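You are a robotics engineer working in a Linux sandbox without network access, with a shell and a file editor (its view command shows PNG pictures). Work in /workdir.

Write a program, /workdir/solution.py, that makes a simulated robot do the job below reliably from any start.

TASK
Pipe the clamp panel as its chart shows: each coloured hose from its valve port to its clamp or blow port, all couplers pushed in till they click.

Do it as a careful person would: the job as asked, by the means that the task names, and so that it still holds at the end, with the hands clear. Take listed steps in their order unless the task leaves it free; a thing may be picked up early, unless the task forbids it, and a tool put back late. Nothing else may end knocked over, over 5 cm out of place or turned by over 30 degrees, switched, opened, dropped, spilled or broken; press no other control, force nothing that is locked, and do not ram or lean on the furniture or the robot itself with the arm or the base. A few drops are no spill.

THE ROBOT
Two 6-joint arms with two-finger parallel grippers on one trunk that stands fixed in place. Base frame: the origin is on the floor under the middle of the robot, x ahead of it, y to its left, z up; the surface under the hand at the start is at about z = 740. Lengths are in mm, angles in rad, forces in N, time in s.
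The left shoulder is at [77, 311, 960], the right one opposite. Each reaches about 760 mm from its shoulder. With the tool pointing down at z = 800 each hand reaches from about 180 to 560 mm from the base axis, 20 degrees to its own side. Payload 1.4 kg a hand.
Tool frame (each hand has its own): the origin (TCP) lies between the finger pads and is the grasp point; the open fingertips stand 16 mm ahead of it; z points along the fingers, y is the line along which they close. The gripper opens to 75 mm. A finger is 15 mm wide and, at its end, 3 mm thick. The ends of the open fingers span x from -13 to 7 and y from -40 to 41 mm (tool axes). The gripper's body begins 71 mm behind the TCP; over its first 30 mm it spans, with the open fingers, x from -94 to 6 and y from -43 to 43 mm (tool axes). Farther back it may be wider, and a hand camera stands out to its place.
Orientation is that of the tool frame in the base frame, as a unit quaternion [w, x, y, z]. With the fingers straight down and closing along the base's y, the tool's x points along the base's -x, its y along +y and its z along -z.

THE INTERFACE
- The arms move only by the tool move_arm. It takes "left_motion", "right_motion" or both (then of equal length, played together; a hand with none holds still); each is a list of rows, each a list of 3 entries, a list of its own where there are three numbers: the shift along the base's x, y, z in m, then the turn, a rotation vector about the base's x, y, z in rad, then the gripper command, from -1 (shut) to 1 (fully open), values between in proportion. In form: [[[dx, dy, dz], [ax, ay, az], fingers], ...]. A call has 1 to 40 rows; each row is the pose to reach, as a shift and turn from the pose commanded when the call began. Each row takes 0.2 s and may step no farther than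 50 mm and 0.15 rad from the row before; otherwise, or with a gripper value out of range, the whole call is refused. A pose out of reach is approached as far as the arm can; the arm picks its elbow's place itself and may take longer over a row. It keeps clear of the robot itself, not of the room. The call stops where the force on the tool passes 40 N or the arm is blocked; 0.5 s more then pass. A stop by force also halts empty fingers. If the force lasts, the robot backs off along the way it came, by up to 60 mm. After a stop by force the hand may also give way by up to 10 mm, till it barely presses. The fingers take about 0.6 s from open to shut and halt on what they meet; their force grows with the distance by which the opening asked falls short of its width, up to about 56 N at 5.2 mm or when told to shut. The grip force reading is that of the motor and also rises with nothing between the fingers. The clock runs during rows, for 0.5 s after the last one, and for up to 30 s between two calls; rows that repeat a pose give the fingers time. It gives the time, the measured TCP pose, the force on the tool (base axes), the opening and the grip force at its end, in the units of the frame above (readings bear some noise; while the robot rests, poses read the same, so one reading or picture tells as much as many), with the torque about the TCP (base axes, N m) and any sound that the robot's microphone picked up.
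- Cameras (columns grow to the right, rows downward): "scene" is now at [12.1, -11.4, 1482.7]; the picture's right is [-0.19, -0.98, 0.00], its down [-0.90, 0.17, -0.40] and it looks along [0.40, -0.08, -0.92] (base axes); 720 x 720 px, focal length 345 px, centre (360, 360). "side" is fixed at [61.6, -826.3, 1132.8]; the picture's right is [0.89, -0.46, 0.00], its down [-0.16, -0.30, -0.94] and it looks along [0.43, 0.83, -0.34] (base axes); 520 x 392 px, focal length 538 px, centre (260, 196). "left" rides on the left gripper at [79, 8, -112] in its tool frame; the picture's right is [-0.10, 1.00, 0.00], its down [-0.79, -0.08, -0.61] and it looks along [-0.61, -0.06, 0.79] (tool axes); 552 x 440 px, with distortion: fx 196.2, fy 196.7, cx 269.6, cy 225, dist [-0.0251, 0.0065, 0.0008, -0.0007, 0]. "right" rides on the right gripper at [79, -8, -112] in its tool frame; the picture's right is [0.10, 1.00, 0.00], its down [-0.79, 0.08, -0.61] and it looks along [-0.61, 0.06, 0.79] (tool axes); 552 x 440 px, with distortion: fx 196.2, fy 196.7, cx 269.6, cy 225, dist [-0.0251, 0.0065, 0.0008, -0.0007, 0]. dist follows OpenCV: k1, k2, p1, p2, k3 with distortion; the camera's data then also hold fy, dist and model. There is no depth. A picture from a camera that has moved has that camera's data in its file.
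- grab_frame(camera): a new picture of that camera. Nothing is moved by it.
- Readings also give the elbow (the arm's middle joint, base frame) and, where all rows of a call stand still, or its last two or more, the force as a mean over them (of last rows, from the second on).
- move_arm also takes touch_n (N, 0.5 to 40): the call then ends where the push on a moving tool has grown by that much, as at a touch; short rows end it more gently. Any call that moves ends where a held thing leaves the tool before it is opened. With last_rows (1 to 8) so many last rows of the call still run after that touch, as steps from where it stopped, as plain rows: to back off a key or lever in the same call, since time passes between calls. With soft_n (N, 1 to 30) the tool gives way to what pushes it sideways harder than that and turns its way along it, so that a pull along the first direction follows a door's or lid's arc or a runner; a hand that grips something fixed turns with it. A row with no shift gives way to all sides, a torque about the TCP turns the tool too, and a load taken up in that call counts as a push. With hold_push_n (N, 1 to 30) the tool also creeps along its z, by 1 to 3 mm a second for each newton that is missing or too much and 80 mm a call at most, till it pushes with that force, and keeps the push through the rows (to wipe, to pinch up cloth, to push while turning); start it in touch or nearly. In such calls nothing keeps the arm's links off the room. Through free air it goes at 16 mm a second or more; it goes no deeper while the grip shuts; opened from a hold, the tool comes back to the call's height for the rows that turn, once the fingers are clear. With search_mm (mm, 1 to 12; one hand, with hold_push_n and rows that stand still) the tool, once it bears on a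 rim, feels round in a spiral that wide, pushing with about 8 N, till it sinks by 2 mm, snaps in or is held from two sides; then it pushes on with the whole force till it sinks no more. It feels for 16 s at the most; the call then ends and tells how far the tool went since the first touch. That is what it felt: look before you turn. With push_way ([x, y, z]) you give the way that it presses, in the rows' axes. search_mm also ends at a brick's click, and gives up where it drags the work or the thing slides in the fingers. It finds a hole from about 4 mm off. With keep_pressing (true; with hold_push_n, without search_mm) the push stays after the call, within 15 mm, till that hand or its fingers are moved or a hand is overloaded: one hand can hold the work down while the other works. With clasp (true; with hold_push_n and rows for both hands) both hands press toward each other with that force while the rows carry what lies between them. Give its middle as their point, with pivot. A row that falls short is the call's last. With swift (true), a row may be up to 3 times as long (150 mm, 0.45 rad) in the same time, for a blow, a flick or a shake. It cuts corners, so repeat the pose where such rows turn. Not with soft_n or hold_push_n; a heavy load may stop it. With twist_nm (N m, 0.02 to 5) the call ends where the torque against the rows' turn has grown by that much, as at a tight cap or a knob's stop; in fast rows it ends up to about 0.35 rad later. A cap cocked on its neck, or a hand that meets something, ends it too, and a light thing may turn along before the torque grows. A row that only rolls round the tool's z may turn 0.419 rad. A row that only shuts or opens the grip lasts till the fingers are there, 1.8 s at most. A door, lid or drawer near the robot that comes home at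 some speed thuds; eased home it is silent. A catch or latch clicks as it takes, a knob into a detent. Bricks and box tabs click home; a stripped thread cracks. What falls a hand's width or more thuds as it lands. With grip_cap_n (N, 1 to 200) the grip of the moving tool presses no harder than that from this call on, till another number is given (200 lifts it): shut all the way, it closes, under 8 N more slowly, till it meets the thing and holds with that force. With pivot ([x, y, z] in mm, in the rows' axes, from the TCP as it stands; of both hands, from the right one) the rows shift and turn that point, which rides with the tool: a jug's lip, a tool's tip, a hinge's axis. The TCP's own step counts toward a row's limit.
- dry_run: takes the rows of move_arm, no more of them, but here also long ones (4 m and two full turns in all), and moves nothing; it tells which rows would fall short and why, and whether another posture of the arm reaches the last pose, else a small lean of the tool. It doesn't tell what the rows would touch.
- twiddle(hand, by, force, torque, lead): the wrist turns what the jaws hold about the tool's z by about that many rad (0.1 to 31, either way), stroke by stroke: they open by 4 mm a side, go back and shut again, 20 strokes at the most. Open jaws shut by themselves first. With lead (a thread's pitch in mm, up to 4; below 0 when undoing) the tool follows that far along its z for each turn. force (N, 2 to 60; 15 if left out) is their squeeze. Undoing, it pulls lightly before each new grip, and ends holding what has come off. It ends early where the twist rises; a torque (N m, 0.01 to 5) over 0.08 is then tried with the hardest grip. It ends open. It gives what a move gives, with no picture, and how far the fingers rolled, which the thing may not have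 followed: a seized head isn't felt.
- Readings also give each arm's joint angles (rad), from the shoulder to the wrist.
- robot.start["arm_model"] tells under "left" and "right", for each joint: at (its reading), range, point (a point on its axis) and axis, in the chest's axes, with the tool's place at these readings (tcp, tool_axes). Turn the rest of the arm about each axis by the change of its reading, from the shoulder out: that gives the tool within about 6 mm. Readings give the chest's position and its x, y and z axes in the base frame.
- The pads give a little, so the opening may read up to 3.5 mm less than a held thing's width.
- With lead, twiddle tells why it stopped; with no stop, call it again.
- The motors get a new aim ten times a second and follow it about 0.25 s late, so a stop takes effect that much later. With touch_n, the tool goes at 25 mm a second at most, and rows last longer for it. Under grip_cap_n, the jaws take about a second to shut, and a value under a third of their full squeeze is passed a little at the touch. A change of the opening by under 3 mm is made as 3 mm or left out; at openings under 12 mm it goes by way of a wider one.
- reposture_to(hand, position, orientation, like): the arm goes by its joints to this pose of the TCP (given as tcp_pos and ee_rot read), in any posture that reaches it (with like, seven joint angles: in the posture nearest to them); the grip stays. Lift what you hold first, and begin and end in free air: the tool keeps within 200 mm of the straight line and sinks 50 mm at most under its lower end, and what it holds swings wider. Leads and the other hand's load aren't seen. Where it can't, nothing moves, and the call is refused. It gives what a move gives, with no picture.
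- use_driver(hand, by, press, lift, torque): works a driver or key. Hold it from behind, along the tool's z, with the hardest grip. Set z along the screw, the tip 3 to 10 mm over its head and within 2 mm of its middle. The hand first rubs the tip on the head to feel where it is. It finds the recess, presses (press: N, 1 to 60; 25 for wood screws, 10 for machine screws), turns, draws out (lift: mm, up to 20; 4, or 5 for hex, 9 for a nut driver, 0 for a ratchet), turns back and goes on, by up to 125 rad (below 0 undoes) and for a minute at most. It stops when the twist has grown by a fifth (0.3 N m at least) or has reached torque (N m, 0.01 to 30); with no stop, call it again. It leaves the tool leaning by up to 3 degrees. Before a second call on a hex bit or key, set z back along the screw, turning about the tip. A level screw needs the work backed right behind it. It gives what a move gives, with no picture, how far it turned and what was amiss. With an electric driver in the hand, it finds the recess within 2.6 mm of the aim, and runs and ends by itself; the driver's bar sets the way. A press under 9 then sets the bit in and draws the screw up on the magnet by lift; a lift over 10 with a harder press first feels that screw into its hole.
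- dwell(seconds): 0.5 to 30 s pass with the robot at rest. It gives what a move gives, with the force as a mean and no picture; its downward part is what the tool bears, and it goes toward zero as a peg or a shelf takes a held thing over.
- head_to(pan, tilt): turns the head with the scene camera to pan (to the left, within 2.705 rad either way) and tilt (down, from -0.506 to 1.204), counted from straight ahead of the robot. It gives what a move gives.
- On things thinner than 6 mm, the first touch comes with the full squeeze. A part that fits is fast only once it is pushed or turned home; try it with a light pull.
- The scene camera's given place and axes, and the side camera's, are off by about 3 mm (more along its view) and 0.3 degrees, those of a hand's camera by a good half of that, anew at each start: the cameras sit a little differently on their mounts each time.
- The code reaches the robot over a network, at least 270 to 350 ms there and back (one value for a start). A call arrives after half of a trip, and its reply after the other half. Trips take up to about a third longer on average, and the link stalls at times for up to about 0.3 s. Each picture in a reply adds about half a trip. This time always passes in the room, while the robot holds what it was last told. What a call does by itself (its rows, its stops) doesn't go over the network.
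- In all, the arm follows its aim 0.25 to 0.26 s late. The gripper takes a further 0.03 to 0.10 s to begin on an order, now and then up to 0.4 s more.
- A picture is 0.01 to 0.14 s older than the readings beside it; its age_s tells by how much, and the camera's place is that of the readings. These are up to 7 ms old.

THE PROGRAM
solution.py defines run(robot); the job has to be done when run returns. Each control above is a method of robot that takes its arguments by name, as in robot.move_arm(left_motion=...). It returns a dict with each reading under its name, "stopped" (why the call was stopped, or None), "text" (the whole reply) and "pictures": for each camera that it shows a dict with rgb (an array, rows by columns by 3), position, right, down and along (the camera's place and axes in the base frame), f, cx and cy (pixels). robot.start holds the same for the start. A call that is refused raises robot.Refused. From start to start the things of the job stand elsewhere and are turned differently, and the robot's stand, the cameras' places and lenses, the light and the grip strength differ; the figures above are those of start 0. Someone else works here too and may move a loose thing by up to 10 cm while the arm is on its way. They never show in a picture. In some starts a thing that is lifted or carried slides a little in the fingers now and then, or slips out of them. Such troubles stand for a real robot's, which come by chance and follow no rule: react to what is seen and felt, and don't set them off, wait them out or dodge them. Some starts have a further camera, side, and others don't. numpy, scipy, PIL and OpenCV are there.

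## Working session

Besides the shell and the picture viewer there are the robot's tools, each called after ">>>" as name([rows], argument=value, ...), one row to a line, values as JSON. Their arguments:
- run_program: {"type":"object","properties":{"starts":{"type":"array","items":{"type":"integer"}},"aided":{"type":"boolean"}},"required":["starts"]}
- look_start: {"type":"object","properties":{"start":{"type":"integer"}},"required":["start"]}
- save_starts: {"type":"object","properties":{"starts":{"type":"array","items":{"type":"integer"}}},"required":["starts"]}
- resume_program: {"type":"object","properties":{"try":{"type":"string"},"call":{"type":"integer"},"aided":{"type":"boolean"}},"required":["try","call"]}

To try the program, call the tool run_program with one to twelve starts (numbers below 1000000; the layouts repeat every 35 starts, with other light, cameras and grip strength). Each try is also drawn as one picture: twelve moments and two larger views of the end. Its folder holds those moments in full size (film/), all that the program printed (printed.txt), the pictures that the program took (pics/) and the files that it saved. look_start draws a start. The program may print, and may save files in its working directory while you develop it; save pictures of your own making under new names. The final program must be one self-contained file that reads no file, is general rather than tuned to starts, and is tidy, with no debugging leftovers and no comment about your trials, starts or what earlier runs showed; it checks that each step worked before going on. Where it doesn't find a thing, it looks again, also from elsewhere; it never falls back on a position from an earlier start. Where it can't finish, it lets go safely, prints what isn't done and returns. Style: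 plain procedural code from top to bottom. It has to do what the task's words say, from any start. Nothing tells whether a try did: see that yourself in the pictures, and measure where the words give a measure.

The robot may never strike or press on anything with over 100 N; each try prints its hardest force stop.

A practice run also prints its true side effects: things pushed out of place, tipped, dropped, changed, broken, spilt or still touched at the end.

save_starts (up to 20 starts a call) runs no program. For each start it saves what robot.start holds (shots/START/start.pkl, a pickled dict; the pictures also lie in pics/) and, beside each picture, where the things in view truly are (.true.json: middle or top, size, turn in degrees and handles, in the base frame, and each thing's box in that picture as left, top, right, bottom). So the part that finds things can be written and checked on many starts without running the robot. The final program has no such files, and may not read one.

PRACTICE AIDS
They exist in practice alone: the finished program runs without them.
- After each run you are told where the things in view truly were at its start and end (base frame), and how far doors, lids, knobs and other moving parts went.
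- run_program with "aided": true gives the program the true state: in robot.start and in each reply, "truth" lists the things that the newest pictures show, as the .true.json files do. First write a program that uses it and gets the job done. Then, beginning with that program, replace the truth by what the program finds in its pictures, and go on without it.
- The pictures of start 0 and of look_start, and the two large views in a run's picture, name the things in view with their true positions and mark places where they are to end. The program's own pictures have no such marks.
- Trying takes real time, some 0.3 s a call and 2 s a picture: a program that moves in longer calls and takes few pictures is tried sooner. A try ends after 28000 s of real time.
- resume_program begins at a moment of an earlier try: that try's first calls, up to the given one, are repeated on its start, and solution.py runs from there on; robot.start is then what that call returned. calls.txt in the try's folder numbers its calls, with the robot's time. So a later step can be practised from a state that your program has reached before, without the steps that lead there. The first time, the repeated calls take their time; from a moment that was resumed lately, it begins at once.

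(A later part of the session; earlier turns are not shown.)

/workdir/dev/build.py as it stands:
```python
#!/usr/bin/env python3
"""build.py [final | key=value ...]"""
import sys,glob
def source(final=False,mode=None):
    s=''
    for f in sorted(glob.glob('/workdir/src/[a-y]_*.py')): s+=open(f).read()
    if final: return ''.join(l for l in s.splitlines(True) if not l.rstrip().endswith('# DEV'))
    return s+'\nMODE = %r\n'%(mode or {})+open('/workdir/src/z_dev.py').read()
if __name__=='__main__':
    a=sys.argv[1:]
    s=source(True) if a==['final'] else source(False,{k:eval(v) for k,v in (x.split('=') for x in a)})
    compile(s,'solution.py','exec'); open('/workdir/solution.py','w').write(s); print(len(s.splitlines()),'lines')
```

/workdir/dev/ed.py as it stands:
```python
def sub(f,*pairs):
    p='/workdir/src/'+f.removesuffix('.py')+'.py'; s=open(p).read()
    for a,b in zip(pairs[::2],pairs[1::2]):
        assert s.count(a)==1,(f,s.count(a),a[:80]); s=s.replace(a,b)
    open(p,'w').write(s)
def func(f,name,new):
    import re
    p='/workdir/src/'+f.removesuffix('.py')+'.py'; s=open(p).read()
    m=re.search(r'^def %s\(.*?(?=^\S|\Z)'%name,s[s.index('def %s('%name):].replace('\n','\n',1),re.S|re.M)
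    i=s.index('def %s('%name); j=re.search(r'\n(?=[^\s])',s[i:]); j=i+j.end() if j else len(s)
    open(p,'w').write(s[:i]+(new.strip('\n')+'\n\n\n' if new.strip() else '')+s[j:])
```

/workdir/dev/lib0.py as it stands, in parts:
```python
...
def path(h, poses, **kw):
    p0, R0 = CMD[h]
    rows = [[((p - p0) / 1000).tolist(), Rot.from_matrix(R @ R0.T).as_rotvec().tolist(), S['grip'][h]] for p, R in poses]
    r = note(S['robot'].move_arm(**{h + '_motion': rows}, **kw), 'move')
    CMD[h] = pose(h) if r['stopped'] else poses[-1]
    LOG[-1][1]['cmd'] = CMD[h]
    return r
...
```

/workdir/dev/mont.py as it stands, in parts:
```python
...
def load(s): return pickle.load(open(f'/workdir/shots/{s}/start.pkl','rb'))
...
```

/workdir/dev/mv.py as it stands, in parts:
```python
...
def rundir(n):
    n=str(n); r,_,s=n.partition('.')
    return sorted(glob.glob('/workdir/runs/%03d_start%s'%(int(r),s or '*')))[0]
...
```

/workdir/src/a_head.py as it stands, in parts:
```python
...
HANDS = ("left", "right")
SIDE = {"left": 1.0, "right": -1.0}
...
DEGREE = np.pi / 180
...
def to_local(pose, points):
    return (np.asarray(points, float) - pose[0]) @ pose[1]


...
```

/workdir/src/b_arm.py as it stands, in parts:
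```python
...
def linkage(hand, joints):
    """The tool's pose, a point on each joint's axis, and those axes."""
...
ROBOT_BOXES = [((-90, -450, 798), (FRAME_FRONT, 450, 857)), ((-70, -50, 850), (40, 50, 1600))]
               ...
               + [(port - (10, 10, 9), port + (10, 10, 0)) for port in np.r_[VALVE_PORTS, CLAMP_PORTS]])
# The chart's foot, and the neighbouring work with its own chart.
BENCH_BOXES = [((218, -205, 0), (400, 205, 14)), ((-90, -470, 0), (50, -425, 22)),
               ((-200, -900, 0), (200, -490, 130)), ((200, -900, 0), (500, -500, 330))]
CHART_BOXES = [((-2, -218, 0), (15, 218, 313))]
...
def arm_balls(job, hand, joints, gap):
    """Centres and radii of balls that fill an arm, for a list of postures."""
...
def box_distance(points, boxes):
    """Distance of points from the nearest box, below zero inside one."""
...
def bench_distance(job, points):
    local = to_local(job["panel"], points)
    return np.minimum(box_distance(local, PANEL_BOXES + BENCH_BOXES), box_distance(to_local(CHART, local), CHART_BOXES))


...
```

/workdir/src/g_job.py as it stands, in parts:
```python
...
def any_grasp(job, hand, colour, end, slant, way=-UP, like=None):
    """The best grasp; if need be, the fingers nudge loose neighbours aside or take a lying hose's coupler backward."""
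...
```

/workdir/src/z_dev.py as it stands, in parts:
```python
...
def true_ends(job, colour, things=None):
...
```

```bash
cd /workdir && dev/lr 69.27 560 665 130 | grep -v "found \(red\|green\|blue\)\|pick_up"
```

```text
c563 STEP black 0 [179 -13 2] [-8 2 6] [-80 66 111] [8 -4 4]
c564 found black [170 -12 9] [81] [-15 61 18] [49] [110 -144 14] [43]
c566 found black [171 -13 8] [81 0] [-72 -160 36] [14 50] [109 -143 14] [44 9]
c568 found black [173 -13 7] [70 0 16] [-88 -55 11] [15 32 30] [-80 -155 23] [21 36 17]
c570 found black [171 -12 7] [78 0 0 41] [-85 -64 21] [11 36 26 44] [-78 -158 28] [12 37 16 22]
c573 found black [-86 -63 18] [13 34 26 45 0] [165 -13 15] [79 0 0 37 0] [-80 -143 8] [10 46 9 43 0] dtype
c575 found black [173 -13 8] [80 0 0 38 0 0] [-85 -63 17] [13 36 25 44 0 0] [-77 -155 29] [24 46 11 29 
c576 take left black
c577 ! None row 14 left hand: the arm was blocked
c577 text ['the left forearm leant on something up to 10 N']
c577 TROUBLE row 14 left hand: the arm was blocked
c578 text ['the left forearm leant on something up to 5 N']
c580 STEP black 0 [179 -13 2] [-8 2 6] [-80 66 111] [8 -4 4]
c581 found black [170 -12 9] [81] [-13 62 11] [51] [109 -142 15] [45]
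c583 found black [171 -12 7] [80 0] [-75 -155 30] [23 44] [-86 -53 15] [18 37]
c585 found black [-86 -59 17] [16 39 31] [169 -12 9] [69 0 16] [113 -145 9] [43 16 15]
c587 found black [169 -12 10] [81 0 0 50] [-85 -62 19] [13 39 33 34] [-78 -148 17] [19 35 13 26]
c590 found black [168 -12 12] [80 0 0 50 0] [-86 -58 16] [13 38 33 31 0] [-89 137 43] [16 0 0 64 9] dtype=fl
c592 found black [167 -12 12] [77 0 0 53 0 0] [-86 -59 18] [14 40 33 31 0 0] [-89 142 36] [9 0 0 63 13
c593 take left black
c595 case free [13] [-15] moved [-0. 0. 0][0 0] ERR [118.7 -13.1 411.2][-4 38]
c595 TROUBLE the black coupler isn't where it was seen
c598 STEP black 0 [179 -13 2] [-8 2 6] [-80 66 111] [8 -4 4]
c599 found black [172 -13 7] [81] [-30 59 51] [51] [-50 103 18] [50]
c601 found black [168 -12 11] [81 0] [-56 -38 2] [24 43] [116 -145 5] [44 20]
c603 found black [-88 -54 15] [19 32 38] [171 -13 9] [81 0 0] [114 145 8] [31 28 0]
c605 found black [-86 -62 19] [15 32 38 57] [167 -13 12] [80 0 0 34] [-53 -38 -0] [21 35 0 41]
c608 found black [-86 -61 19] [15 34 35 56 0] [174 -13 5] [79 0 0 40 0] [-54 -39 5] [16 39 0 40 0] dtype=fl
c610 found black [173 -11 8] [74 0 0 41 0 40] [-86 -61 19] [15 34 37 53 0 0]
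c612 found black [168 -11 9] [78 0 0 33 0 31 15] [-86 -62 20] [13 32 38 57 0 0 9] [-64 155 6] [17 0 0
c613 take right black
c615 case free [21] [33] moved [-0.6 -1. 4.7][-6 -3] ERR [-2.5 2.1 -0.2][-6 9]
c621 grip 14.6 54.2 [1.1 1.8 31.4] [-26.5 0. 20.4] [-0.3 0.5 -0.8]
c621 TROUBLE the black hose has to be laid out anew
c623 lay_down right black
c631 STEP black 0 [160 -202 7] [-10 2 1] [-151 -167 7] [10 2 1]
c632 found black [139 -195 13] [95] [-130 -157 10] [63]
c634 found black [143 -197 6] [94 83] [-131 -158 6] [62 43] [-46 -154 2] [52 13]
c635 take right black
c637 case free [25] [39] moved [-0.6 -0.3 1.5][-4 -3] ERR [-1.5 1.3 -1.5][-2 3]
c643 grip 14.6 54.2 [0.4 -0.1 31.1] [-27.2 0. 17.6] [0. 0. -1]
c643 TROUBLE the black hose has to be laid out anew
c645 lay_down right black
c653 STEP black 0 [161 -202 7] [-10 1 1] [-139 -274 8] [7 7 0]
c654 found black [141 -199 8] [92] [-122 -261 10] [77] [-93 -4 12] [37]
c656 found black [141 -199 9] [88 86] [-123 -261 9] [71 66]
c657 take right black
c659 case free [29] [33] moved [-0.3 1.1 -0.5][2 -5] ERR [0.2 -0. -1.4][-2 0]
c661 case free [29 30] [31 39] moved [-1.6 -0.8 -0.9][4 1] ERR [1.4 0.7 -0.4][-4 -1]
c665 grip 14.0 54.3 [4.2 -1.4 34.5] [27. 0. 25.2] [-0.1 -0. -1. ]
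```

```bash
cd /workdir && grep -n "^ *57[678]" runs/069_start27/calls.txt | cut -c1-300; sed -n 14,17p runs/069_start27/calls.txt | cut -c1-300; cat > dev/t_bl.py <<'E'
import sys,pickle,numpy as np
sys.path.insert(0,'/workdir/dev')
from build import source
from mv import rundir
exec(source(False,{}))
D=pickle.load(open(rundir("69.27")+'/dev.pkl','rb')); job=pickle.loads(D['states'][576])
job['reply']={}
for h in HANDS:
    job['reply'].update({h+'_tcp_pos':job['aim'][h][0],h+'_ee_rot':np.roll(Rotation.from_matrix(job['aim'][h][1]).as_quat(),1),h+'_finger_gap':30})
np.set_printoptions(precision=2)
for i,t in enumerate(D['track'][6:12]): print(i+6,*t)
last={}
for h,b,a,n in D['track'][:14]:
    if h in last and abs(last[h]-b).max()>0.2:
        c,r=arm_balls(job,h,b[None],30); d=bench_distance(job,c[0])-r; k=np.argsort(d)[:3]; print(b,linkage(h,b)[1],linkage(h,b)[0],d[k],c[0][k],r[k], job['panel'][0])
        d=box_distance(c[0],ROBOT_BOXES)-r; print(d.min())
    last[h]=n
E
python3 dev/t_bl.py
```

```text
576:576 1364.5 s move_arm
577:577 1370.3 s move_arm
578:578 1371.7 s move_arm
14 28.5 s move_arm
15 31.5 s move_arm
16 31.9 s grab_frame
17 34.9 s move_arm
6 left [-0.09  0.28  1.51  1.37  0.15  1.1 ] [ 0.41 -0.11  1.79  1.26 -0.01  0.38] [ 0.4  -0.11  1.79  1.26 -0.01  0.37]
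7 left [ 0.96  0.74  1.89  1.27 -0.68  0.56] [ 0.41 -0.11  1.79  1.26 -0.02  0.38] [ 0.41 -0.11  1.79  1.27 -0.02  0.39]
8 right [-0.46 -0.09  1.77  1.28  0.08 -0.41] [ 0.17  0.2   1.57  1.35  0.04 -1.1 ] [ 0.17  0.2   1.57  1.34  0.04 -1.11]
9 right [ 0.17  0.2   1.57  1.34  0.04 -1.11] [ 0.    0.26  1.54  1.37 -0.1  -1.18] [-0.    0.26  1.54  1.37 -0.09 -1.18]
10 right [-0.    0.26  1.54  1.37 -0.09 -1.18] [ 0.59  0.44  1.13  1.52 -0.01 -0.6 ] [ 0.59  0.44  1.13  1.51 -0.02 -0.6 ]
11 right [ 0.59  0.44  1.13  1.51 -0.02 -0.6 ] [-0.46 -0.1   1.77  1.28  0.08 -0.41] [-0.46 -0.09  1.76  1.29  0.07 -0.41]
[ 0.96  0.74  1.89  1.27 -0.68  0.56] [[  60.    300.    960.  ]
 [  71.49  316.37  960.  ]
 [ 173.87  462.27 1154.75]
 [ 272.41  602.68  969.74]
 [ 242.98  560.74  916.48]
 [ 242.98  560.74  916.48]] (array([241.5, 407.1, 838.7]), array([[-0.82, -0.53,  0.21],
       [-0.45,  0.39, -0.8 ],
       [ 0.35, -0.75, -0.56]])) [76.35 77.59 77.81] [[260.08 412.03 817.97]
 [261.44 419.47 819.72]
 [288.38 507.45 829.38]] [ 1.62  2.12 11.57] [357.28  -7.38 740.  ]
53.990882873535156
```

```bash
cd /workdir && python3 - <<'E'
import glob,cv2,numpy as np
ims=[]
for s in (0,3,6,9,12,15,18,21,24,27,30,33):
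    f=glob.glob('/workdir/shots/%d/pics/*scene.png'%s)[0]
    im=cv2.resize(cv2.imread(f),(360,360),interpolation=cv2.INTER_AREA); cv2.putText(im,str(s),(5,20),0,0.7,(0,255,255),2); ims.append(im)
cv2.imwrite('view/rooms.png',np.vstack([np.hstack(ims[i:i+4]) for i in (0,4,8)]))
E
```

```text
(no output)
```

View /workdir/view/rooms.png

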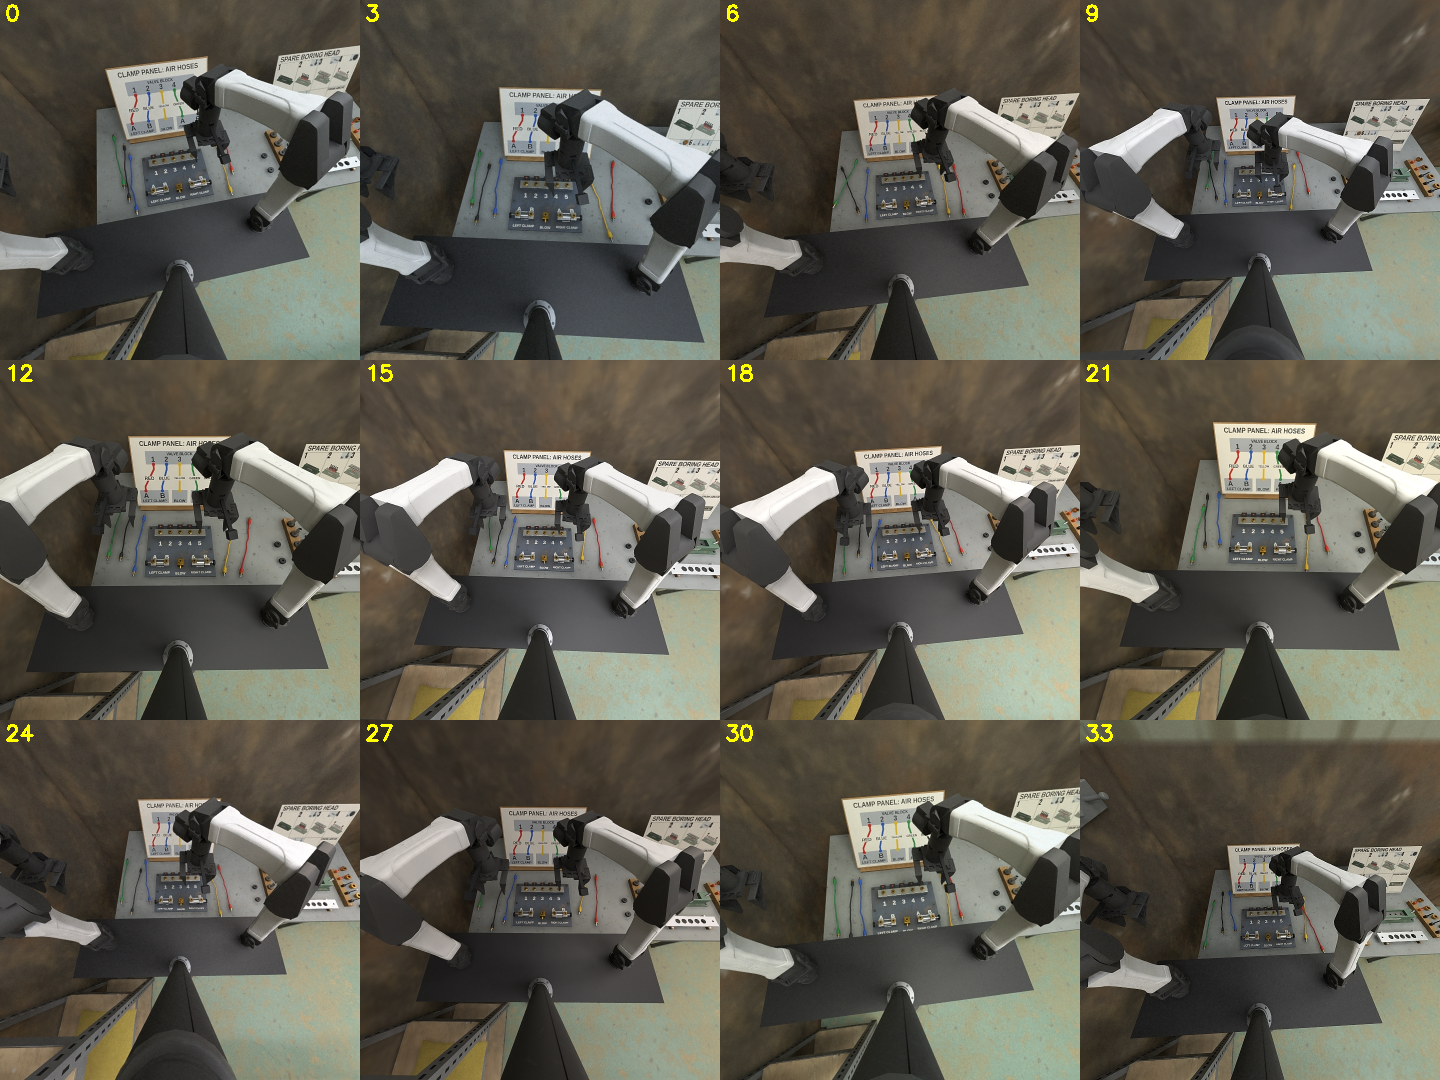

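```bash
cd /workdir && cat > dev/t_wall.py <<'E'
import sys,pickle,glob,numpy as np
sys.path.insert(0,'/workdir/dev')
from build import source
exec(source(False,{}))
for f in sorted(glob.glob('/workdir/runs/06[1-9]*/dev.pkl')):
    D=pickle.load(open(f,'rb')); job=D['state']
    out=[]
    for h in HANDS:
        J=np.array([x for hh,b,a,n in D['track'] if hh==h for x in (b,n)])
        if not len(J): continue
        c,r=arm_balls(job,h,J,30); c=to_local(job['panel'],c)
        y=(c[...,1]*SIDE[h]+r).max(1); out+=[h,y[0].round(),np.sort(y)[-5::2].round(),(c[...,0]+r).max().round()]
    print(f.split('/')[3],job['panel'][0][:2].round(),*out)
E
python3 dev/t_wall.py; grep -l "leant" runs/*/log.txt
```

```text
061_start0 [358. -58.] left 590.0 [534. 535. 590.] 230.0 right 275.0 [443. 456. 488.] 228.0
061_start2 [349.  -9.] left 344.0 [483. 498. 554.] 284.0 right 326.0 [464. 465. 539.] 235.0
061_start3 [354.  -9.] left 568.0 [484. 485. 568.] 270.0 right 322.0 [466. 466. 467.] 260.0
061_start4 [346. -58.] left 591.0 [530. 536. 591.] 262.0 right 274.0 [417. 423. 442.] 268.0
061_start5 [349.  -8.] left 350.0 [482. 483. 494.] 283.0 right 321.0 [466. 466. 466.] 301.0
061_start7 [349. -11.] left 563.0 [508. 554. 563.] 315.0 right 323.0 [461. 463. 465.] 247.0
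063_start11 [345. -53.] left 399.0 [524. 533. 552.] 237.0 right 473.0 [426. 444. 473.] 266.0
063_start15 [352. -10.] left 347.0 [483. 485. 492.] 240.0 right 326.0 [462. 463. 463.] 304.0
063_start16 [349.  39.] left 548.0 [519. 543. 548.] 278.0 right 373.0 [512. 512. 515.] 281.0
063_start17 [356.  42.] left 301.0 [435. 478. 620.] 272.0 right 369.0 [515. 516. 517.] 285.0
063_start18 [354. -61.] left 395.0 [534. 534. 555.] 268.0 right 276.0 [449. 452. 484.] 271.0
063_start46 [351. -58.] left 398.0 [531. 531. 535.] 233.0 right 272.0 [442. 446. 478.] 238.0
064_start16 [349.  39.] left 302.0 [324. 333. 334.] 58.0 right 509.0 [368.] 49.0
065_start20 [355. -11.] left 564.0 [552. 564. 582.] 295.0 right 326.0 [472. 472. 473.] 259.0
065_start21 [346.  -7.] left 572.0 [484. 572. 601.] 313.0 right 324.0 [466. 466. 468.] 242.0
065_start23 [352.  39.] left 302.0 [453. 457. 491.] 297.0 right 369.0 [518. 518. 518.] 286.0
066_start24 [352.  -8.] left 561.0 [481. 482. 561.] 203.0 right 324.0 [463. 464. 465.] 215.0
066_start25 [353.  41.] left 299.0 [434. 554. 584.] 296.0 right 371.0 [515. 515. 515.] 242.0
066_start27 [357.  -7.] left 349.0 [481. 489. 490.] 280.0 right 322.0 [467. 467. 468.] 317.0
066_start28 [346.  -4.] left 349.0 [479. 479. 594.] 274.0 right 322.0 [470. 470. 470.] 259.0
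067_start25 [353.  41.] left 432.0 [309. 432. 432.] 286.0 right 514.0 [451. 512. 514.] 237.0
068_start27 [357.  -7.] left 479.0 [351. 476. 479.] 76.0 right 468.0 [468. 468. 492.] 322.0
069_start27 [357.  -7.] left 479.0 [480. 654. 676.] 258.0 right 468.0 [467. 468. 468.] 290.0
runs/030_start8/log.txt
runs/037_start41/log.txt
runs/069_start27/log.txt
```

```bash
cd /workdir && grep -B2 "leant" runs/030_start8/log.txt runs/037_start41/log.txt | cut -c1-170 | head -12; cd dev && cat > e13.py <<'E'
from ed import *
sub('b_arm','''# The chart's foot, and the neighbouring work with its own chart.''','''# The chart's foot, the neighbouring work with its own chart, and the walls on the left and behind.''',
'''((200, -900, 0), (500, -500, 330))]''','''((200, -900, 0), (500, -500, 330)),
               ((-900, 615, 0), (900, 900, 1500)), ((430, -900, 0), (900, 900, 1500))]''')
E
PYTHONPATH=. python3 e13.py && python3 build.py peek=0
```

```text
runs/030_start8/log.txt- 284.8 c132 TROUBLE a pose was out of reach
runs/030_start8/log.txt- 284.8 c132 STEP green 0
runs/030_start8/log.txt: 284.8 c133    text ['left hand out of reach, approached as far as the arm can: row 17 (row 17: the arm would meet the other arm; short by 15.0 mm
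--
runs/037_start41/log.txt- 523.7 c227    station [17.6] [np.float64(0.87), np.float64(0.88)] [3.3, -0.1, -0.4] [-7.5, -2.0, -3.2]
runs/037_start41/log.txt- 523.7 c228 peek 0 7 (array([ 82.,  47., 236.]), array([ 0.,  0., 10.])) (array([-28., 117., 297.]), array([ 1., -0., 10.]))
runs/037_start41/log.txt: 523.7 c229    text ['the right forearm leant on something, up to 7 N']
runs/037_start41/log.txt- 527.1 c229    station [-13.4] [np.float64(0.67), np.float64(0.8)] [5.6, 0.9, 8.6] [-9.2, -4.7, -9.6]
runs/037_start41/log.txt- 527.1 c230 peek 0 8 (array([ 66.,  32., 235.]), array([ 1.,  2., 10.])) (array([-31., 123., 269.]), array([ 3., -2.,  9.]))
runs/037_start41/log.txt: 527.1 c231    text ['left hand out of reach, approached as far as the arm can: row 5 (row 5: the arm would meet the other arm; short by 4.0 mm a
--
runs/037_start41/log.txt- 529.4 c232 peek 0 9 (array([ 58.,  28., 232.]), array([ 1.,  2., 10.])) (array([-33., 123., 266.]), array([ 3., -2.,  9.]))
1965 lines
```

>>> run_program(starts=[29,32,33,34,47,100], aided=true)

```text
start 29: the program ran to its end; ended at 1282 s after 546 calls; force stops 0; side effects: none; picture: runs/070_start29/film.png
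truly, at the start (base frame, mm): red air hose middle [364.0, -316.0, 745.0]; red coupler middle [500.0, -283.0, 748.0], turned -78.0 degrees; red coupler middle [226.0, -342.0, 748.0], turned -78.0 degrees; blue air hose middle [382.0, 184.0, 745.0]; blue coupler middle [521.0, 167.0, 748.0], turned -95.0 degrees; blue coupler middle [242.0, 193.0, 748.0], turned -95.0 degrees; yellow air hose middle [394.0, -256.0, 745.0]; yellow coupler middle [528.0, -215.0, 748.0], turned -75.0 degrees; yellow coupler middle [258.0, -289.0, 748.0], turned -75.0 degrees; green air hose middle [434.0, 258.0, 745.0]; green coupler middle [572.0, 237.0, 748.0], turned -97.0 degrees; green coupler middle [294.0, 271.0, 748.0], turned -97.0 degrees; black air hose middle [370.0, 227.0, 745.0]; black coupler middle [510.0, 211.0, 748.0], turned -95.0 degrees; black coupler middle [231.0, 234.0, 748.0], turned -95.0 degrees; black knurled nut middle [290.0, -455.0, 748.0], turned -90.0 degrees
truly, at the end (base frame, mm): red air hose middle [346.0, 82.0, 859.0]; red coupler middle [420.0, 80.0, 794.0], turned -77.0 degrees; red coupler middle [280.0, 102.0, 794.0], turned 128.0 degrees; blue air hose middle [347.0, 38.0, 862.0]; blue coupler middle [420.0, 35.0, 794.0], turned -137.0 degrees; blue coupler middle [280.0, 48.0, 794.0], turned 133.0 degrees; yellow air hose middle [352.0, -3.0, 863.0]; yellow coupler middle [280.0, -10.0, 794.0], turned 0.0 degrees; yellow coupler middle [420.0, -10.0, 795.0], turned 30.0 degrees; green air hose middle [347.0, -52.0, 858.0]; green coupler middle [420.0, -55.0, 795.0], turned -74.0 degrees; green coupler middle [280.0, -68.0, 794.0], turned 10.0 degrees; black air hose middle [349.0, -113.0, 858.0]; black coupler middle [420.0, -100.0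, 794.0], turned -86.0 degrees; black coupler middle [280.0, -122.0, 794.0], turned 87.0 degrees; black knurled nut middle [290.0, -455.0, 748.0], turned -90.0 degrees
All five hoses are fitted and have clicked in.
plugged {'red': 2, 'blue': 2, 'yellow': 2, 'green': 2, 'black': 2} clock 1281.6

start 32: the program ran to its end; ended at 1395 s after 585 calls; force stops 0; side effects: none; picture: runs/070_start32/film.png
truly, at the start (base frame, mm): red air hose middle [450.0, -351.0, 746.0]; red coupler middle [579.0, -297.0, 748.0], turned 114.0 degrees; red coupler middle [327.0, -417.0, 748.0], turned 117.0 degrees; blue air hose middle [347.0, 148.0, 745.0]; blue coupler middle [487.0, 138.0, 748.0], turned -92.0 degrees; blue coupler middle [207.0, 149.0, 748.0], turned -92.0 degrees; yellow air hose middle [358.0, -275.0, 745.0]; yellow coupler middle [499.0, -272.0, 748.0], turned -93.0 degrees; yellow coupler middle [218.0, -281.0, 748.0], turned -84.0 degrees; green air hose middle [442.0, 205.0, 749.0]; green coupler middle [580.0, 207.0, 748.0], turned -92.0 degrees; green coupler middle [307.0, 171.0, 748.0], turned -72.0 degrees; black air hose middle [355.0, 226.0, 745.0]; black coupler middle [490.0, 190.0, 748.0], turned -105.0 degrees; black coupler middle [216.0, 245.0, 748.0], turned -97.0 degrees; black knurled nut middle [290.0, -505.0, 748.0], turned -90.0 degrees
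truly, at the end (base frame, mm): red air hose middle [352.0, 37.0, 860.0]; red coupler middle [420.0, 30.0, 795.0], turned 163.0 degrees; red coupler middle [280.0, 52.0, 794.0], turned -59.0 degrees; blue air hose middle [348.0, -11.0, 862.0]; blue coupler middle [420.0, -15.0, 794.0], turned -140.0 degrees; blue coupler middle [280.0, -2.0, 794.0], turned 145.0 degrees; yellow air hose middle [350.0, -55.0, 862.0]; yellow coupler middle [280.0, -60.0, 794.0], turned -10.0 degrees; yellow coupler middle [420.0, -60.0, 794.0], turned 22.0 degrees; green air hose middle [346.0, -102.0, 859.0]; green coupler middle [420.0, -105.0, 795.0], turned -112.0 degrees; green coupler middle [280.0, -118.0, 795.0], turned 42.0 degrees; black air hose middle [348.0, -161.0, 858.0]; black coupler middle [420.0, -150.0, 794.0], turned -89.0 degrees; black coupler middle [280.0, -172.0, 794.0], turned 71.0 degrees; black knurled nut middle [290.0, -505.0, 748.0], turned -90.0 degrees
yellow hose: the left arm has no clear way
All five hoses are fitted and have clicked in.
plugged {'red': 2, 'blue': 2, 'yellow': 2, 'green': 2, 'black': 2} clock 1394.7

start 33: the program ran to its end; ended at 1387 s after 588 calls; force stops 0; side effects: none; picture: runs/070_start33/film.png
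truly, at the start (base frame, mm): red air hose middle [340.0, -325.0, 746.0]; red coupler middle [476.0, -293.0, 748.0], turned -77.0 degrees; red coupler middle [202.0, -349.0, 748.0], turned -79.0 degrees; blue air hose middle [473.0, 154.0, 745.0]; blue coupler middle [611.0, 177.0, 748.0], turned -79.0 degrees; blue coupler middle [336.0, 123.0, 748.0], turned -79.0 degrees; yellow air hose middle [406.0, -301.0, 745.0]; yellow coupler middle [545.0, -321.0, 748.0], turned -100.0 degrees; yellow coupler middle [269.0, -273.0, 748.0], turned -100.0 degrees; green air hose middle [391.0, 281.0, 745.0]; green coupler middle [530.0, 271.0, 748.0], turned -92.0 degrees; green coupler middle [251.0, 282.0, 748.0], turned -92.0 degrees; black air hose middle [468.0, 213.0, 745.0]; black coupler middle [607.0, 224.0, 748.0], turned -84.0 degrees; black coupler middle [329.0, 194.0, 748.0], turned -84.0 degrees; black knurled nut middle [290.0, -505.0, 748.0], turned -90.0 degrees
truly, at the end (base frame, mm): red air hose middle [351.0, 37.0, 860.0]; red coupler middle [420.0, 30.0, 794.0], turned 162.0 degrees; red coupler middle [280.0, 52.0, 794.0], turned -57.0 degrees; blue air hose middle [349.0, -11.0, 862.0]; blue coupler middle [420.0, -15.0, 794.0], turned -139.0 degrees; blue coupler middle [280.0, -2.0, 794.0], turned 142.0 degrees; yellow air hose middle [351.0, -54.0, 862.0]; yellow coupler middle [280.0, -60.0, 795.0], turned -5.0 degrees; yellow coupler middle [420.0, -60.0, 794.0], turned 21.0 degrees; green air hose middle [343.0, -102.0, 858.0]; green coupler middle [420.0, -105.0, 795.0], turned -83.0 degrees; green coupler middle [280.0, -118.0, 794.0], turned 39.0 degrees; black air hose middle [352.0, -168.0, 857.0]; black coupler middle [420.0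, -150.0, 794.0], turned -94.0 degrees; black coupler middle [280.0, -172.0, 794.0], turned 89.0 degrees; black knurled nut middle [290.0, -505.0, 748.0], turned -90.0 degrees
red hose: stopped in row 5 (right hand): the held thing left the tool; the commanded pose is now the measured one
All five hoses are fitted and have clicked in.
plugged {'red': 2, 'blue': 2, 'yellow': 2, 'green': 2, 'black': 2} clock 1386.8

start 34: the program ran to its end; ended at 1423 s after 597 calls; force stops 0; side effects: none; picture: runs/070_start34/film.png
truly, at the start (base frame, mm): red air hose middle [486.0, -264.0, 745.0]; red coupler middle [626.0, -258.0, 748.0], turned -89.0 degrees; red coupler middle [346.0, -262.0, 748.0], turned -89.0 degrees; blue air hose middle [360.0, 185.0, 745.0]; blue coupler middle [499.0, 164.0, 748.0], turned -97.0 degrees; blue coupler middle [221.0, 198.0, 748.0], turned -97.0 degrees; yellow air hose middle [405.0, -235.0, 745.0]; yellow coupler middle [545.0, -235.0, 748.0], turned -92.0 degrees; yellow coupler middle [265.0, -227.0, 748.0], turned -92.0 degrees; green air hose middle [442.0, 314.0, 745.0]; green coupler middle [582.0, 311.0, 748.0], turned -90.0 degrees; green coupler middle [302.0, 309.0, 748.0], turned -90.0 degrees; black air hose middle [465.0, 267.0, 745.0]; black coupler middle [605.0, 258.0, 748.0], turned -92.0 degrees; black coupler middle [325.0, 268.0, 748.0], turned -92.0 degrees; black knurled nut middle [290.0, -455.0, 748.0], turned -90.0 degrees
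truly, at the end (base frame, mm): red air hose middle [346.0, 85.0, 860.0]; red coupler middle [420.0, 80.0, 794.0], turned -77.0 degrees; red coupler middle [280.0, 102.0, 795.0], turned 125.0 degrees; blue air hose middle [348.0, 39.0, 862.0]; blue coupler middle [420.0, 35.0, 794.0], turned -136.0 degrees; blue coupler middle [280.0, 48.0, 794.0], turned 134.0 degrees; yellow air hose middle [350.0, -5.0, 862.0]; yellow coupler middle [280.0, -10.0, 794.0], turned 9.0 degrees; yellow coupler middle [420.0, -10.0, 794.0], turned 24.0 degrees; green air hose middle [345.0, -51.0, 858.0]; green coupler middle [420.0, -55.0, 794.0], turned -89.0 degrees; green coupler middle [280.0, -68.0, 794.0], turned 29.0 degrees; black air hose middle [347.0, -101.0, 858.0]; black coupler middle [420.0, -100.0, 794.0], turned -80.0 degrees; black coupler middle [280.0, -122.0, 794.0], turned 15.0 degrees; geared spindle middle [306.0, -535.0, 780.0], turned -90.0 degrees
red hose: the left hand can't get at the red coupler
red hose: the left hand can't get at the red coupler
All five hoses are fitted and have clicked in.
plugged {'red': 2, 'blue': 2, 'yellow': 2, 'green': 2, 'black': 2} clock 1422.4

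start 47: the program ran to its end; ended at 1357 s after 584 calls; force stops 0; side effects: none; picture: runs/070_start47/film.png
truly, at the start (base frame, mm): red air hose middle [371.0, -314.0, 745.0]; red coupler middle [505.0, -354.0, 748.0], turned -108.0 degrees; red coupler middle [239.0, -267.0, 748.0], turned -108.0 degrees; blue air hose middle [387.0, 180.0, 745.0]; blue coupler middle [527.0, 166.0, 748.0], turned -94.0 degrees; blue coupler middle [247.0, 186.0, 748.0], turned -94.0 degrees; yellow air hose middle [378.0, -236.0, 745.0]; yellow coupler middle [515.0, -267.0, 748.0], turned -104.0 degrees; yellow coupler middle [244.0, -197.0, 748.0], turned -104.0 degrees; green air hose middle [459.0, 300.0, 745.0]; green coupler middle [598.0, 285.0, 748.0], turned -95.0 degrees; green coupler middle [319.0, 307.0, 748.0], turned -95.0 degrees; black air hose middle [453.0, 245.0, 745.0]; black coupler middle [593.0, 228.0, 748.0], turned -95.0 degrees; black coupler middle [314.0, 252.0, 748.0], turned -95.0 degrees
truly, at the end (base frame, mm): red air hose middle [350.0, 94.0, 858.0]; red coupler middle [420.0, 80.0, 794.0], turned -76.0 degrees; red coupler middle [280.0, 102.0, 794.0], turned 69.0 degrees; blue air hose middle [347.0, 38.0, 862.0]; blue coupler middle [420.0, 35.0, 794.0], turned -132.0 degrees; blue coupler middle [280.0, 48.0, 794.0], turned 138.0 degrees; yellow air hose middle [350.0, -5.0, 863.0]; yellow coupler middle [280.0, -10.0, 794.0], turned 2.0 degrees; yellow coupler middle [420.0, -10.0, 795.0], turned 18.0 degrees; green air hose middle [345.0, -51.0, 858.0]; green coupler middle [420.0, -55.0, 794.0], turned -78.0 degrees; green coupler middle [280.0, -68.0, 794.0], turned 19.0 degrees; black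 air hose middle [346.0, -102.0, 858.0]; black coupler middle [420.0, -100.0, 794.0], turned -79.0 degrees; black coupler middle [280.0, -122.0, 794.0], turned 13.0 degrees; black knurled nut middle [290.0, -455.0, 748.0], turned -90.0 degrees
All five hoses are fitted and have clicked in.
plugged {'red': 2, 'blue': 2, 'yellow': 2, 'green': 2, 'black': 2} clock 1357.1

start 100: the program ran to its end; ended at 1335 s after 570 calls; force stops 0; side effects: none; picture: runs/070_start100/film.png
truly, at the start (base frame, mm): red air hose middle [366.0, -310.0, 745.0]; red coupler middle [506.0, -301.0, 748.0], turned -88.0 degrees; red coupler middle [226.0, -310.0, 748.0], turned -88.0 degrees; blue air hose middle [330.0, 139.0, 745.0]; blue coupler middle [470.0, 142.0, 748.0], turned -87.0 degrees; blue coupler middle [190.0, 127.0, 748.0], turned -87.0 degrees; yellow air hose middle [312.0, -265.0, 745.0]; yellow coupler middle [452.0, -269.0, 748.0], turned -93.0 degrees; yellow coupler middle [173.0, -253.0, 748.0], turned -93.0 degrees; green air hose middle [348.0, 259.0, 745.0]; green coupler middle [488.0, 269.0, 748.0], turned -84.0 degrees; green coupler middle [209.0, 241.0, 748.0], turned -84.0 degrees; black air hose middle [325.0, 188.0, 745.0]; black coupler middle [465.0, 180.0, 748.0], turned -92.0 degrees; black coupler middle [185.0, 188.0, 748.0], turned -92.0 degrees
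truly, at the end (base frame, mm): red air hose middle [295.0, 33.0, 859.0]; red coupler middle [370.0, 30.0, 795.0], turned -82.0 degrees; red coupler middle [230.0, 52.0, 794.0], turned 106.0 degrees; blue air hose middle [295.0, -14.0, 862.0]; blue coupler middle [370.0, -15.0, 795.0], turned -149.0 degrees; blue coupler middle [230.0, -2.0, 795.0], turned 131.0 degrees; yellow air hose middle [302.0, -55.0, 863.0]; yellow coupler middle [230.0, -60.0, 795.0], turned -8.0 degrees; yellow coupler middle [370.0, -60.0, 794.0], turned 22.0 degrees; green air hose middle [295.0, -102.0, 857.0]; green coupler middle [370.0, -105.0, 794.0], turned -96.0 degrees; green coupler middle [230.0, -118.0, 794.0], turned 35.0 degrees; black air hose middle [297.0, -159.0, 859.0]; black coupler middle [370.0, -150.0, 794.0], turned -94.0 degrees; black coupler middle [230.0, -172.0, 794.0], turned 67.0 degrees; black knurled nut middle [320.0, -505.0, 748.0], turned -90.0 degrees
All five hoses are fitted and have clicked in.
plugged {'red': 2, 'blue': 2, 'yellow': 2, 'green': 2, 'black': 2} clock 1334.9
```

```bash
cd /workdir && python3 dev/sm.py 70; dev/lt 70.32 7; dev/lt 70.34 14; dev/lt 70.33 4
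```

```text
start100 blu0:h1 yel0 yel1 blu1 gre0:h1 gre1:s1 bla0:h1 red0:h1 bla1:s1 red1:s1
start29 blu0:h1 yel0 yel1 blu1 gre0:h1 gre1:s1 bla0:h1 red0:h1 bla1:s1 red1:s1
start32 blu0:h1 yel0['c113 the left arm has no clear way'] yel0 yel1 blu1 gre0:h1 gre1:s1 bla0:h1 red0:h1 bla1:s1 red1:s2
start33 blu0:h1 yel0 yel1 blu1:m4 gre0:h1 gre1:s1 bla0:h1:e3/4 red0['c410 stopped in row 5 (right hand): the held thing left the tool;'] red0:h1 bla1:s1:e3/4 red1:s1
start34 blu0:h1 yel0 yel1:w1 blu1 gre0:h1 gre1:s1 bla0:h1 red0["c403 the left hand can't get at the red coupler"] red0["c420 the left hand can't get at the red coupler"] red0:h1 bla1:s1:e3/2 red1:s1
start47 blu0:h1 yel0 yel1 blu1 gre0:h1 gre1:s1:e3/1 bla0:h1 red0:h1 bla1:s1 red1:s1
c98 case free [30 31] [47 48] moved [0.8 0.3 0.5][-2 -2] ERR [-1. 0.1 -1. ][2 2]
c102 grip 14.5 53.8 [-0.2 0.1 31.5] [19.5 0. 27.8] [-0. 0. -1]
c103 hold_up right yellow
c109 hanging yellow [126 4 -95] [83 114 130]
c109 case hang [32 33 34] 0 moved [122.9 3.7 36.8][-12 1] ERR [-0.3 0.6 0.5][1 1]
c110 first [110. 111.5 118. ] 0.0 1.1
c113 plug right yellow
c113 TROUBLE the left arm has no clear way
--
c372 plug right black
c375 case held [101 102] [46 12] 1 1 moved [-1.7 0.1 0.9][0 0] ERR [-0.3 -0.3 0.5][0 -1]
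c378 case held [103 104] [47 14] 1 1 moved [0. -0. 0][0 0] ERR [-0.1 -0.4 0.5][0 0]
c382 push 14 None reached 12.8 [-1.9 -3. ] true [0 0 -13] 1 F [1.5 1.5 13.7]
c383 push 0 None reached 14.0 [-0.7 0.9] true [0 0 -14] 1 F [0.1 -1.2 0.8]
c388 STEP red 0 [295 -248 8] [-10 0 0] [-24 -248 8] [10 -0 0]
c389 found red [-4 -248 6] [123]
c391 found red [-5 -248 6] [118 137]
c393 found red [-6 -248 7] [117 137 128]
c395 found red [-5 -248 6] [117 136 128 55] [217 -250 3] [21 19 32 23]
c398 found red [-5 -248 6] [117 138 126 55 0] [219 -250 5] [25 14 34 26 0] [14 -250 5] [15 7 2 45 0
c400 found red [-5 -248 7] [117 138 127 54 0 0] [226 -249 5] [21 16 34 26 0 0] [36 -251 6] [13 33 2
c402 found red [-5 -248 6] [117 137 126 55 0 0 0] [225 -249 5] [22 21 28 29 0 0 0] [182 -257 3] [
c403 found black [-10 -242 19] [0 0 0 37 0 0 0] [-40 -172 12] [26 0 1 0 0 0 0] [22 -243 16] [0 
c403 TROUBLE the left hand can't get at the red coupler
--
c401 found black [-20 -160 17] [49 0 0] [-36 -169 14] [24 1 0]
c403 case free [116] [46] moved [0.3 -0.5 -1. ][1 -2] ERR [-0.5 0.7 1.5][-1 -1]
c405 case free [116 117] [46 42] moved [0.8 -0.1 0.4][-1 -1] ERR [-1. 0.8 1. ][1 0]
c409 grip 14.5 52.3 [0.2 0. 32.2] [19.5 0. 27.8] [-0. -0. -1]
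c410 TROUBLE row 5 right hand: the held thing left the tool
--
```

```bash
cd /workdir && dev/lr 70.34 403 445 130 | grep -v "found"; cat > dev/t_bk2.py <<'E'
import sys,pickle,numpy as np
sys.path.insert(0,'/workdir/dev')
from build import source
from mv import rundir
exec(source(False,{}))
def state(r,c):
    D=pickle.load(open(rundir(r)+'/dev.pkl','rb')); job=pickle.loads(D['states'][c])
    job['reply']={}
    for h in HANDS:
        job['reply'].update({h+'_tcp_pos':job['aim'][h][0],h+'_ee_rot':np.roll(Rotation.from_matrix(job['aim'][h][1]).as_quat(),1),h+'_finger_gap':max(job['gap'][h],15)})
    return D,job
if __name__=='__main__':
    D,job=state("70.34",403)
    print({c:[(to_local(job['panel'],e[0]),e[1][:,2]) for e in job['ends'][c]] for c in ('red','black')})
    e=job['ends']['red'][0]
    for h in HANDS:
        print(any_grasp(job,h,'red',e,35*DEGREE)[0])
    del job['ends']['black'][1]
    for h in HANDS:
        print(any_grasp(job,h,'red',e,35*DEGREE)[0])
    v=[v for v in D['views'] if v['call']>388][0]; print([(to_local(job['panel'],e[0])) for e in true_ends(job,'black',v['truth'])])
E
python3 dev/t_bk2.py
```

```text
c403 take left red
c403 TROUBLE the left hand can't get at the red coupler
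c405 STEP red 0 [295 -248 8] [-10 0 0] [-24 -248 8] [10 -0 0]
c405 pick_up red
c420 take left red
c420 TROUBLE the left hand can't get at the red coupler
c422 STEP red 0 [295 -248 8] [-10 0 0] [-24 -248 8] [10 -0 0]
c422 pick_up red
c437 take right red
c439 case free [126] [56] moved [-0.4 0.5 0.5][2 -2] ERR [0.2 -0.3 -0.5][-2 0]
c441 case free [126 127] [56 60] moved [-0.4 -0.1 -0.3][1 -1] ERR [0.2 -0.2 -0.2][-1 1]
c445 grip 14.3 57.0 [-0.1 -0.2 31.5] [31.5 0. 27.3] [0. 0. -1]
{'red': [(array([ -23.3, -247.3,    7.8]), array([ 1., -0.,  0.]))], 'black': [(array([ 70. , -90. ,  34.3]), array([0., 0., 1.])), (array([   8.7, -221.4,    0. ]), array([0., 0., 1.]))]}
inf
inf
inf
2.5350096284517423
[array([ 70., -90.,  34.]), array([ -84.4, -161.7,    0.5])]
```

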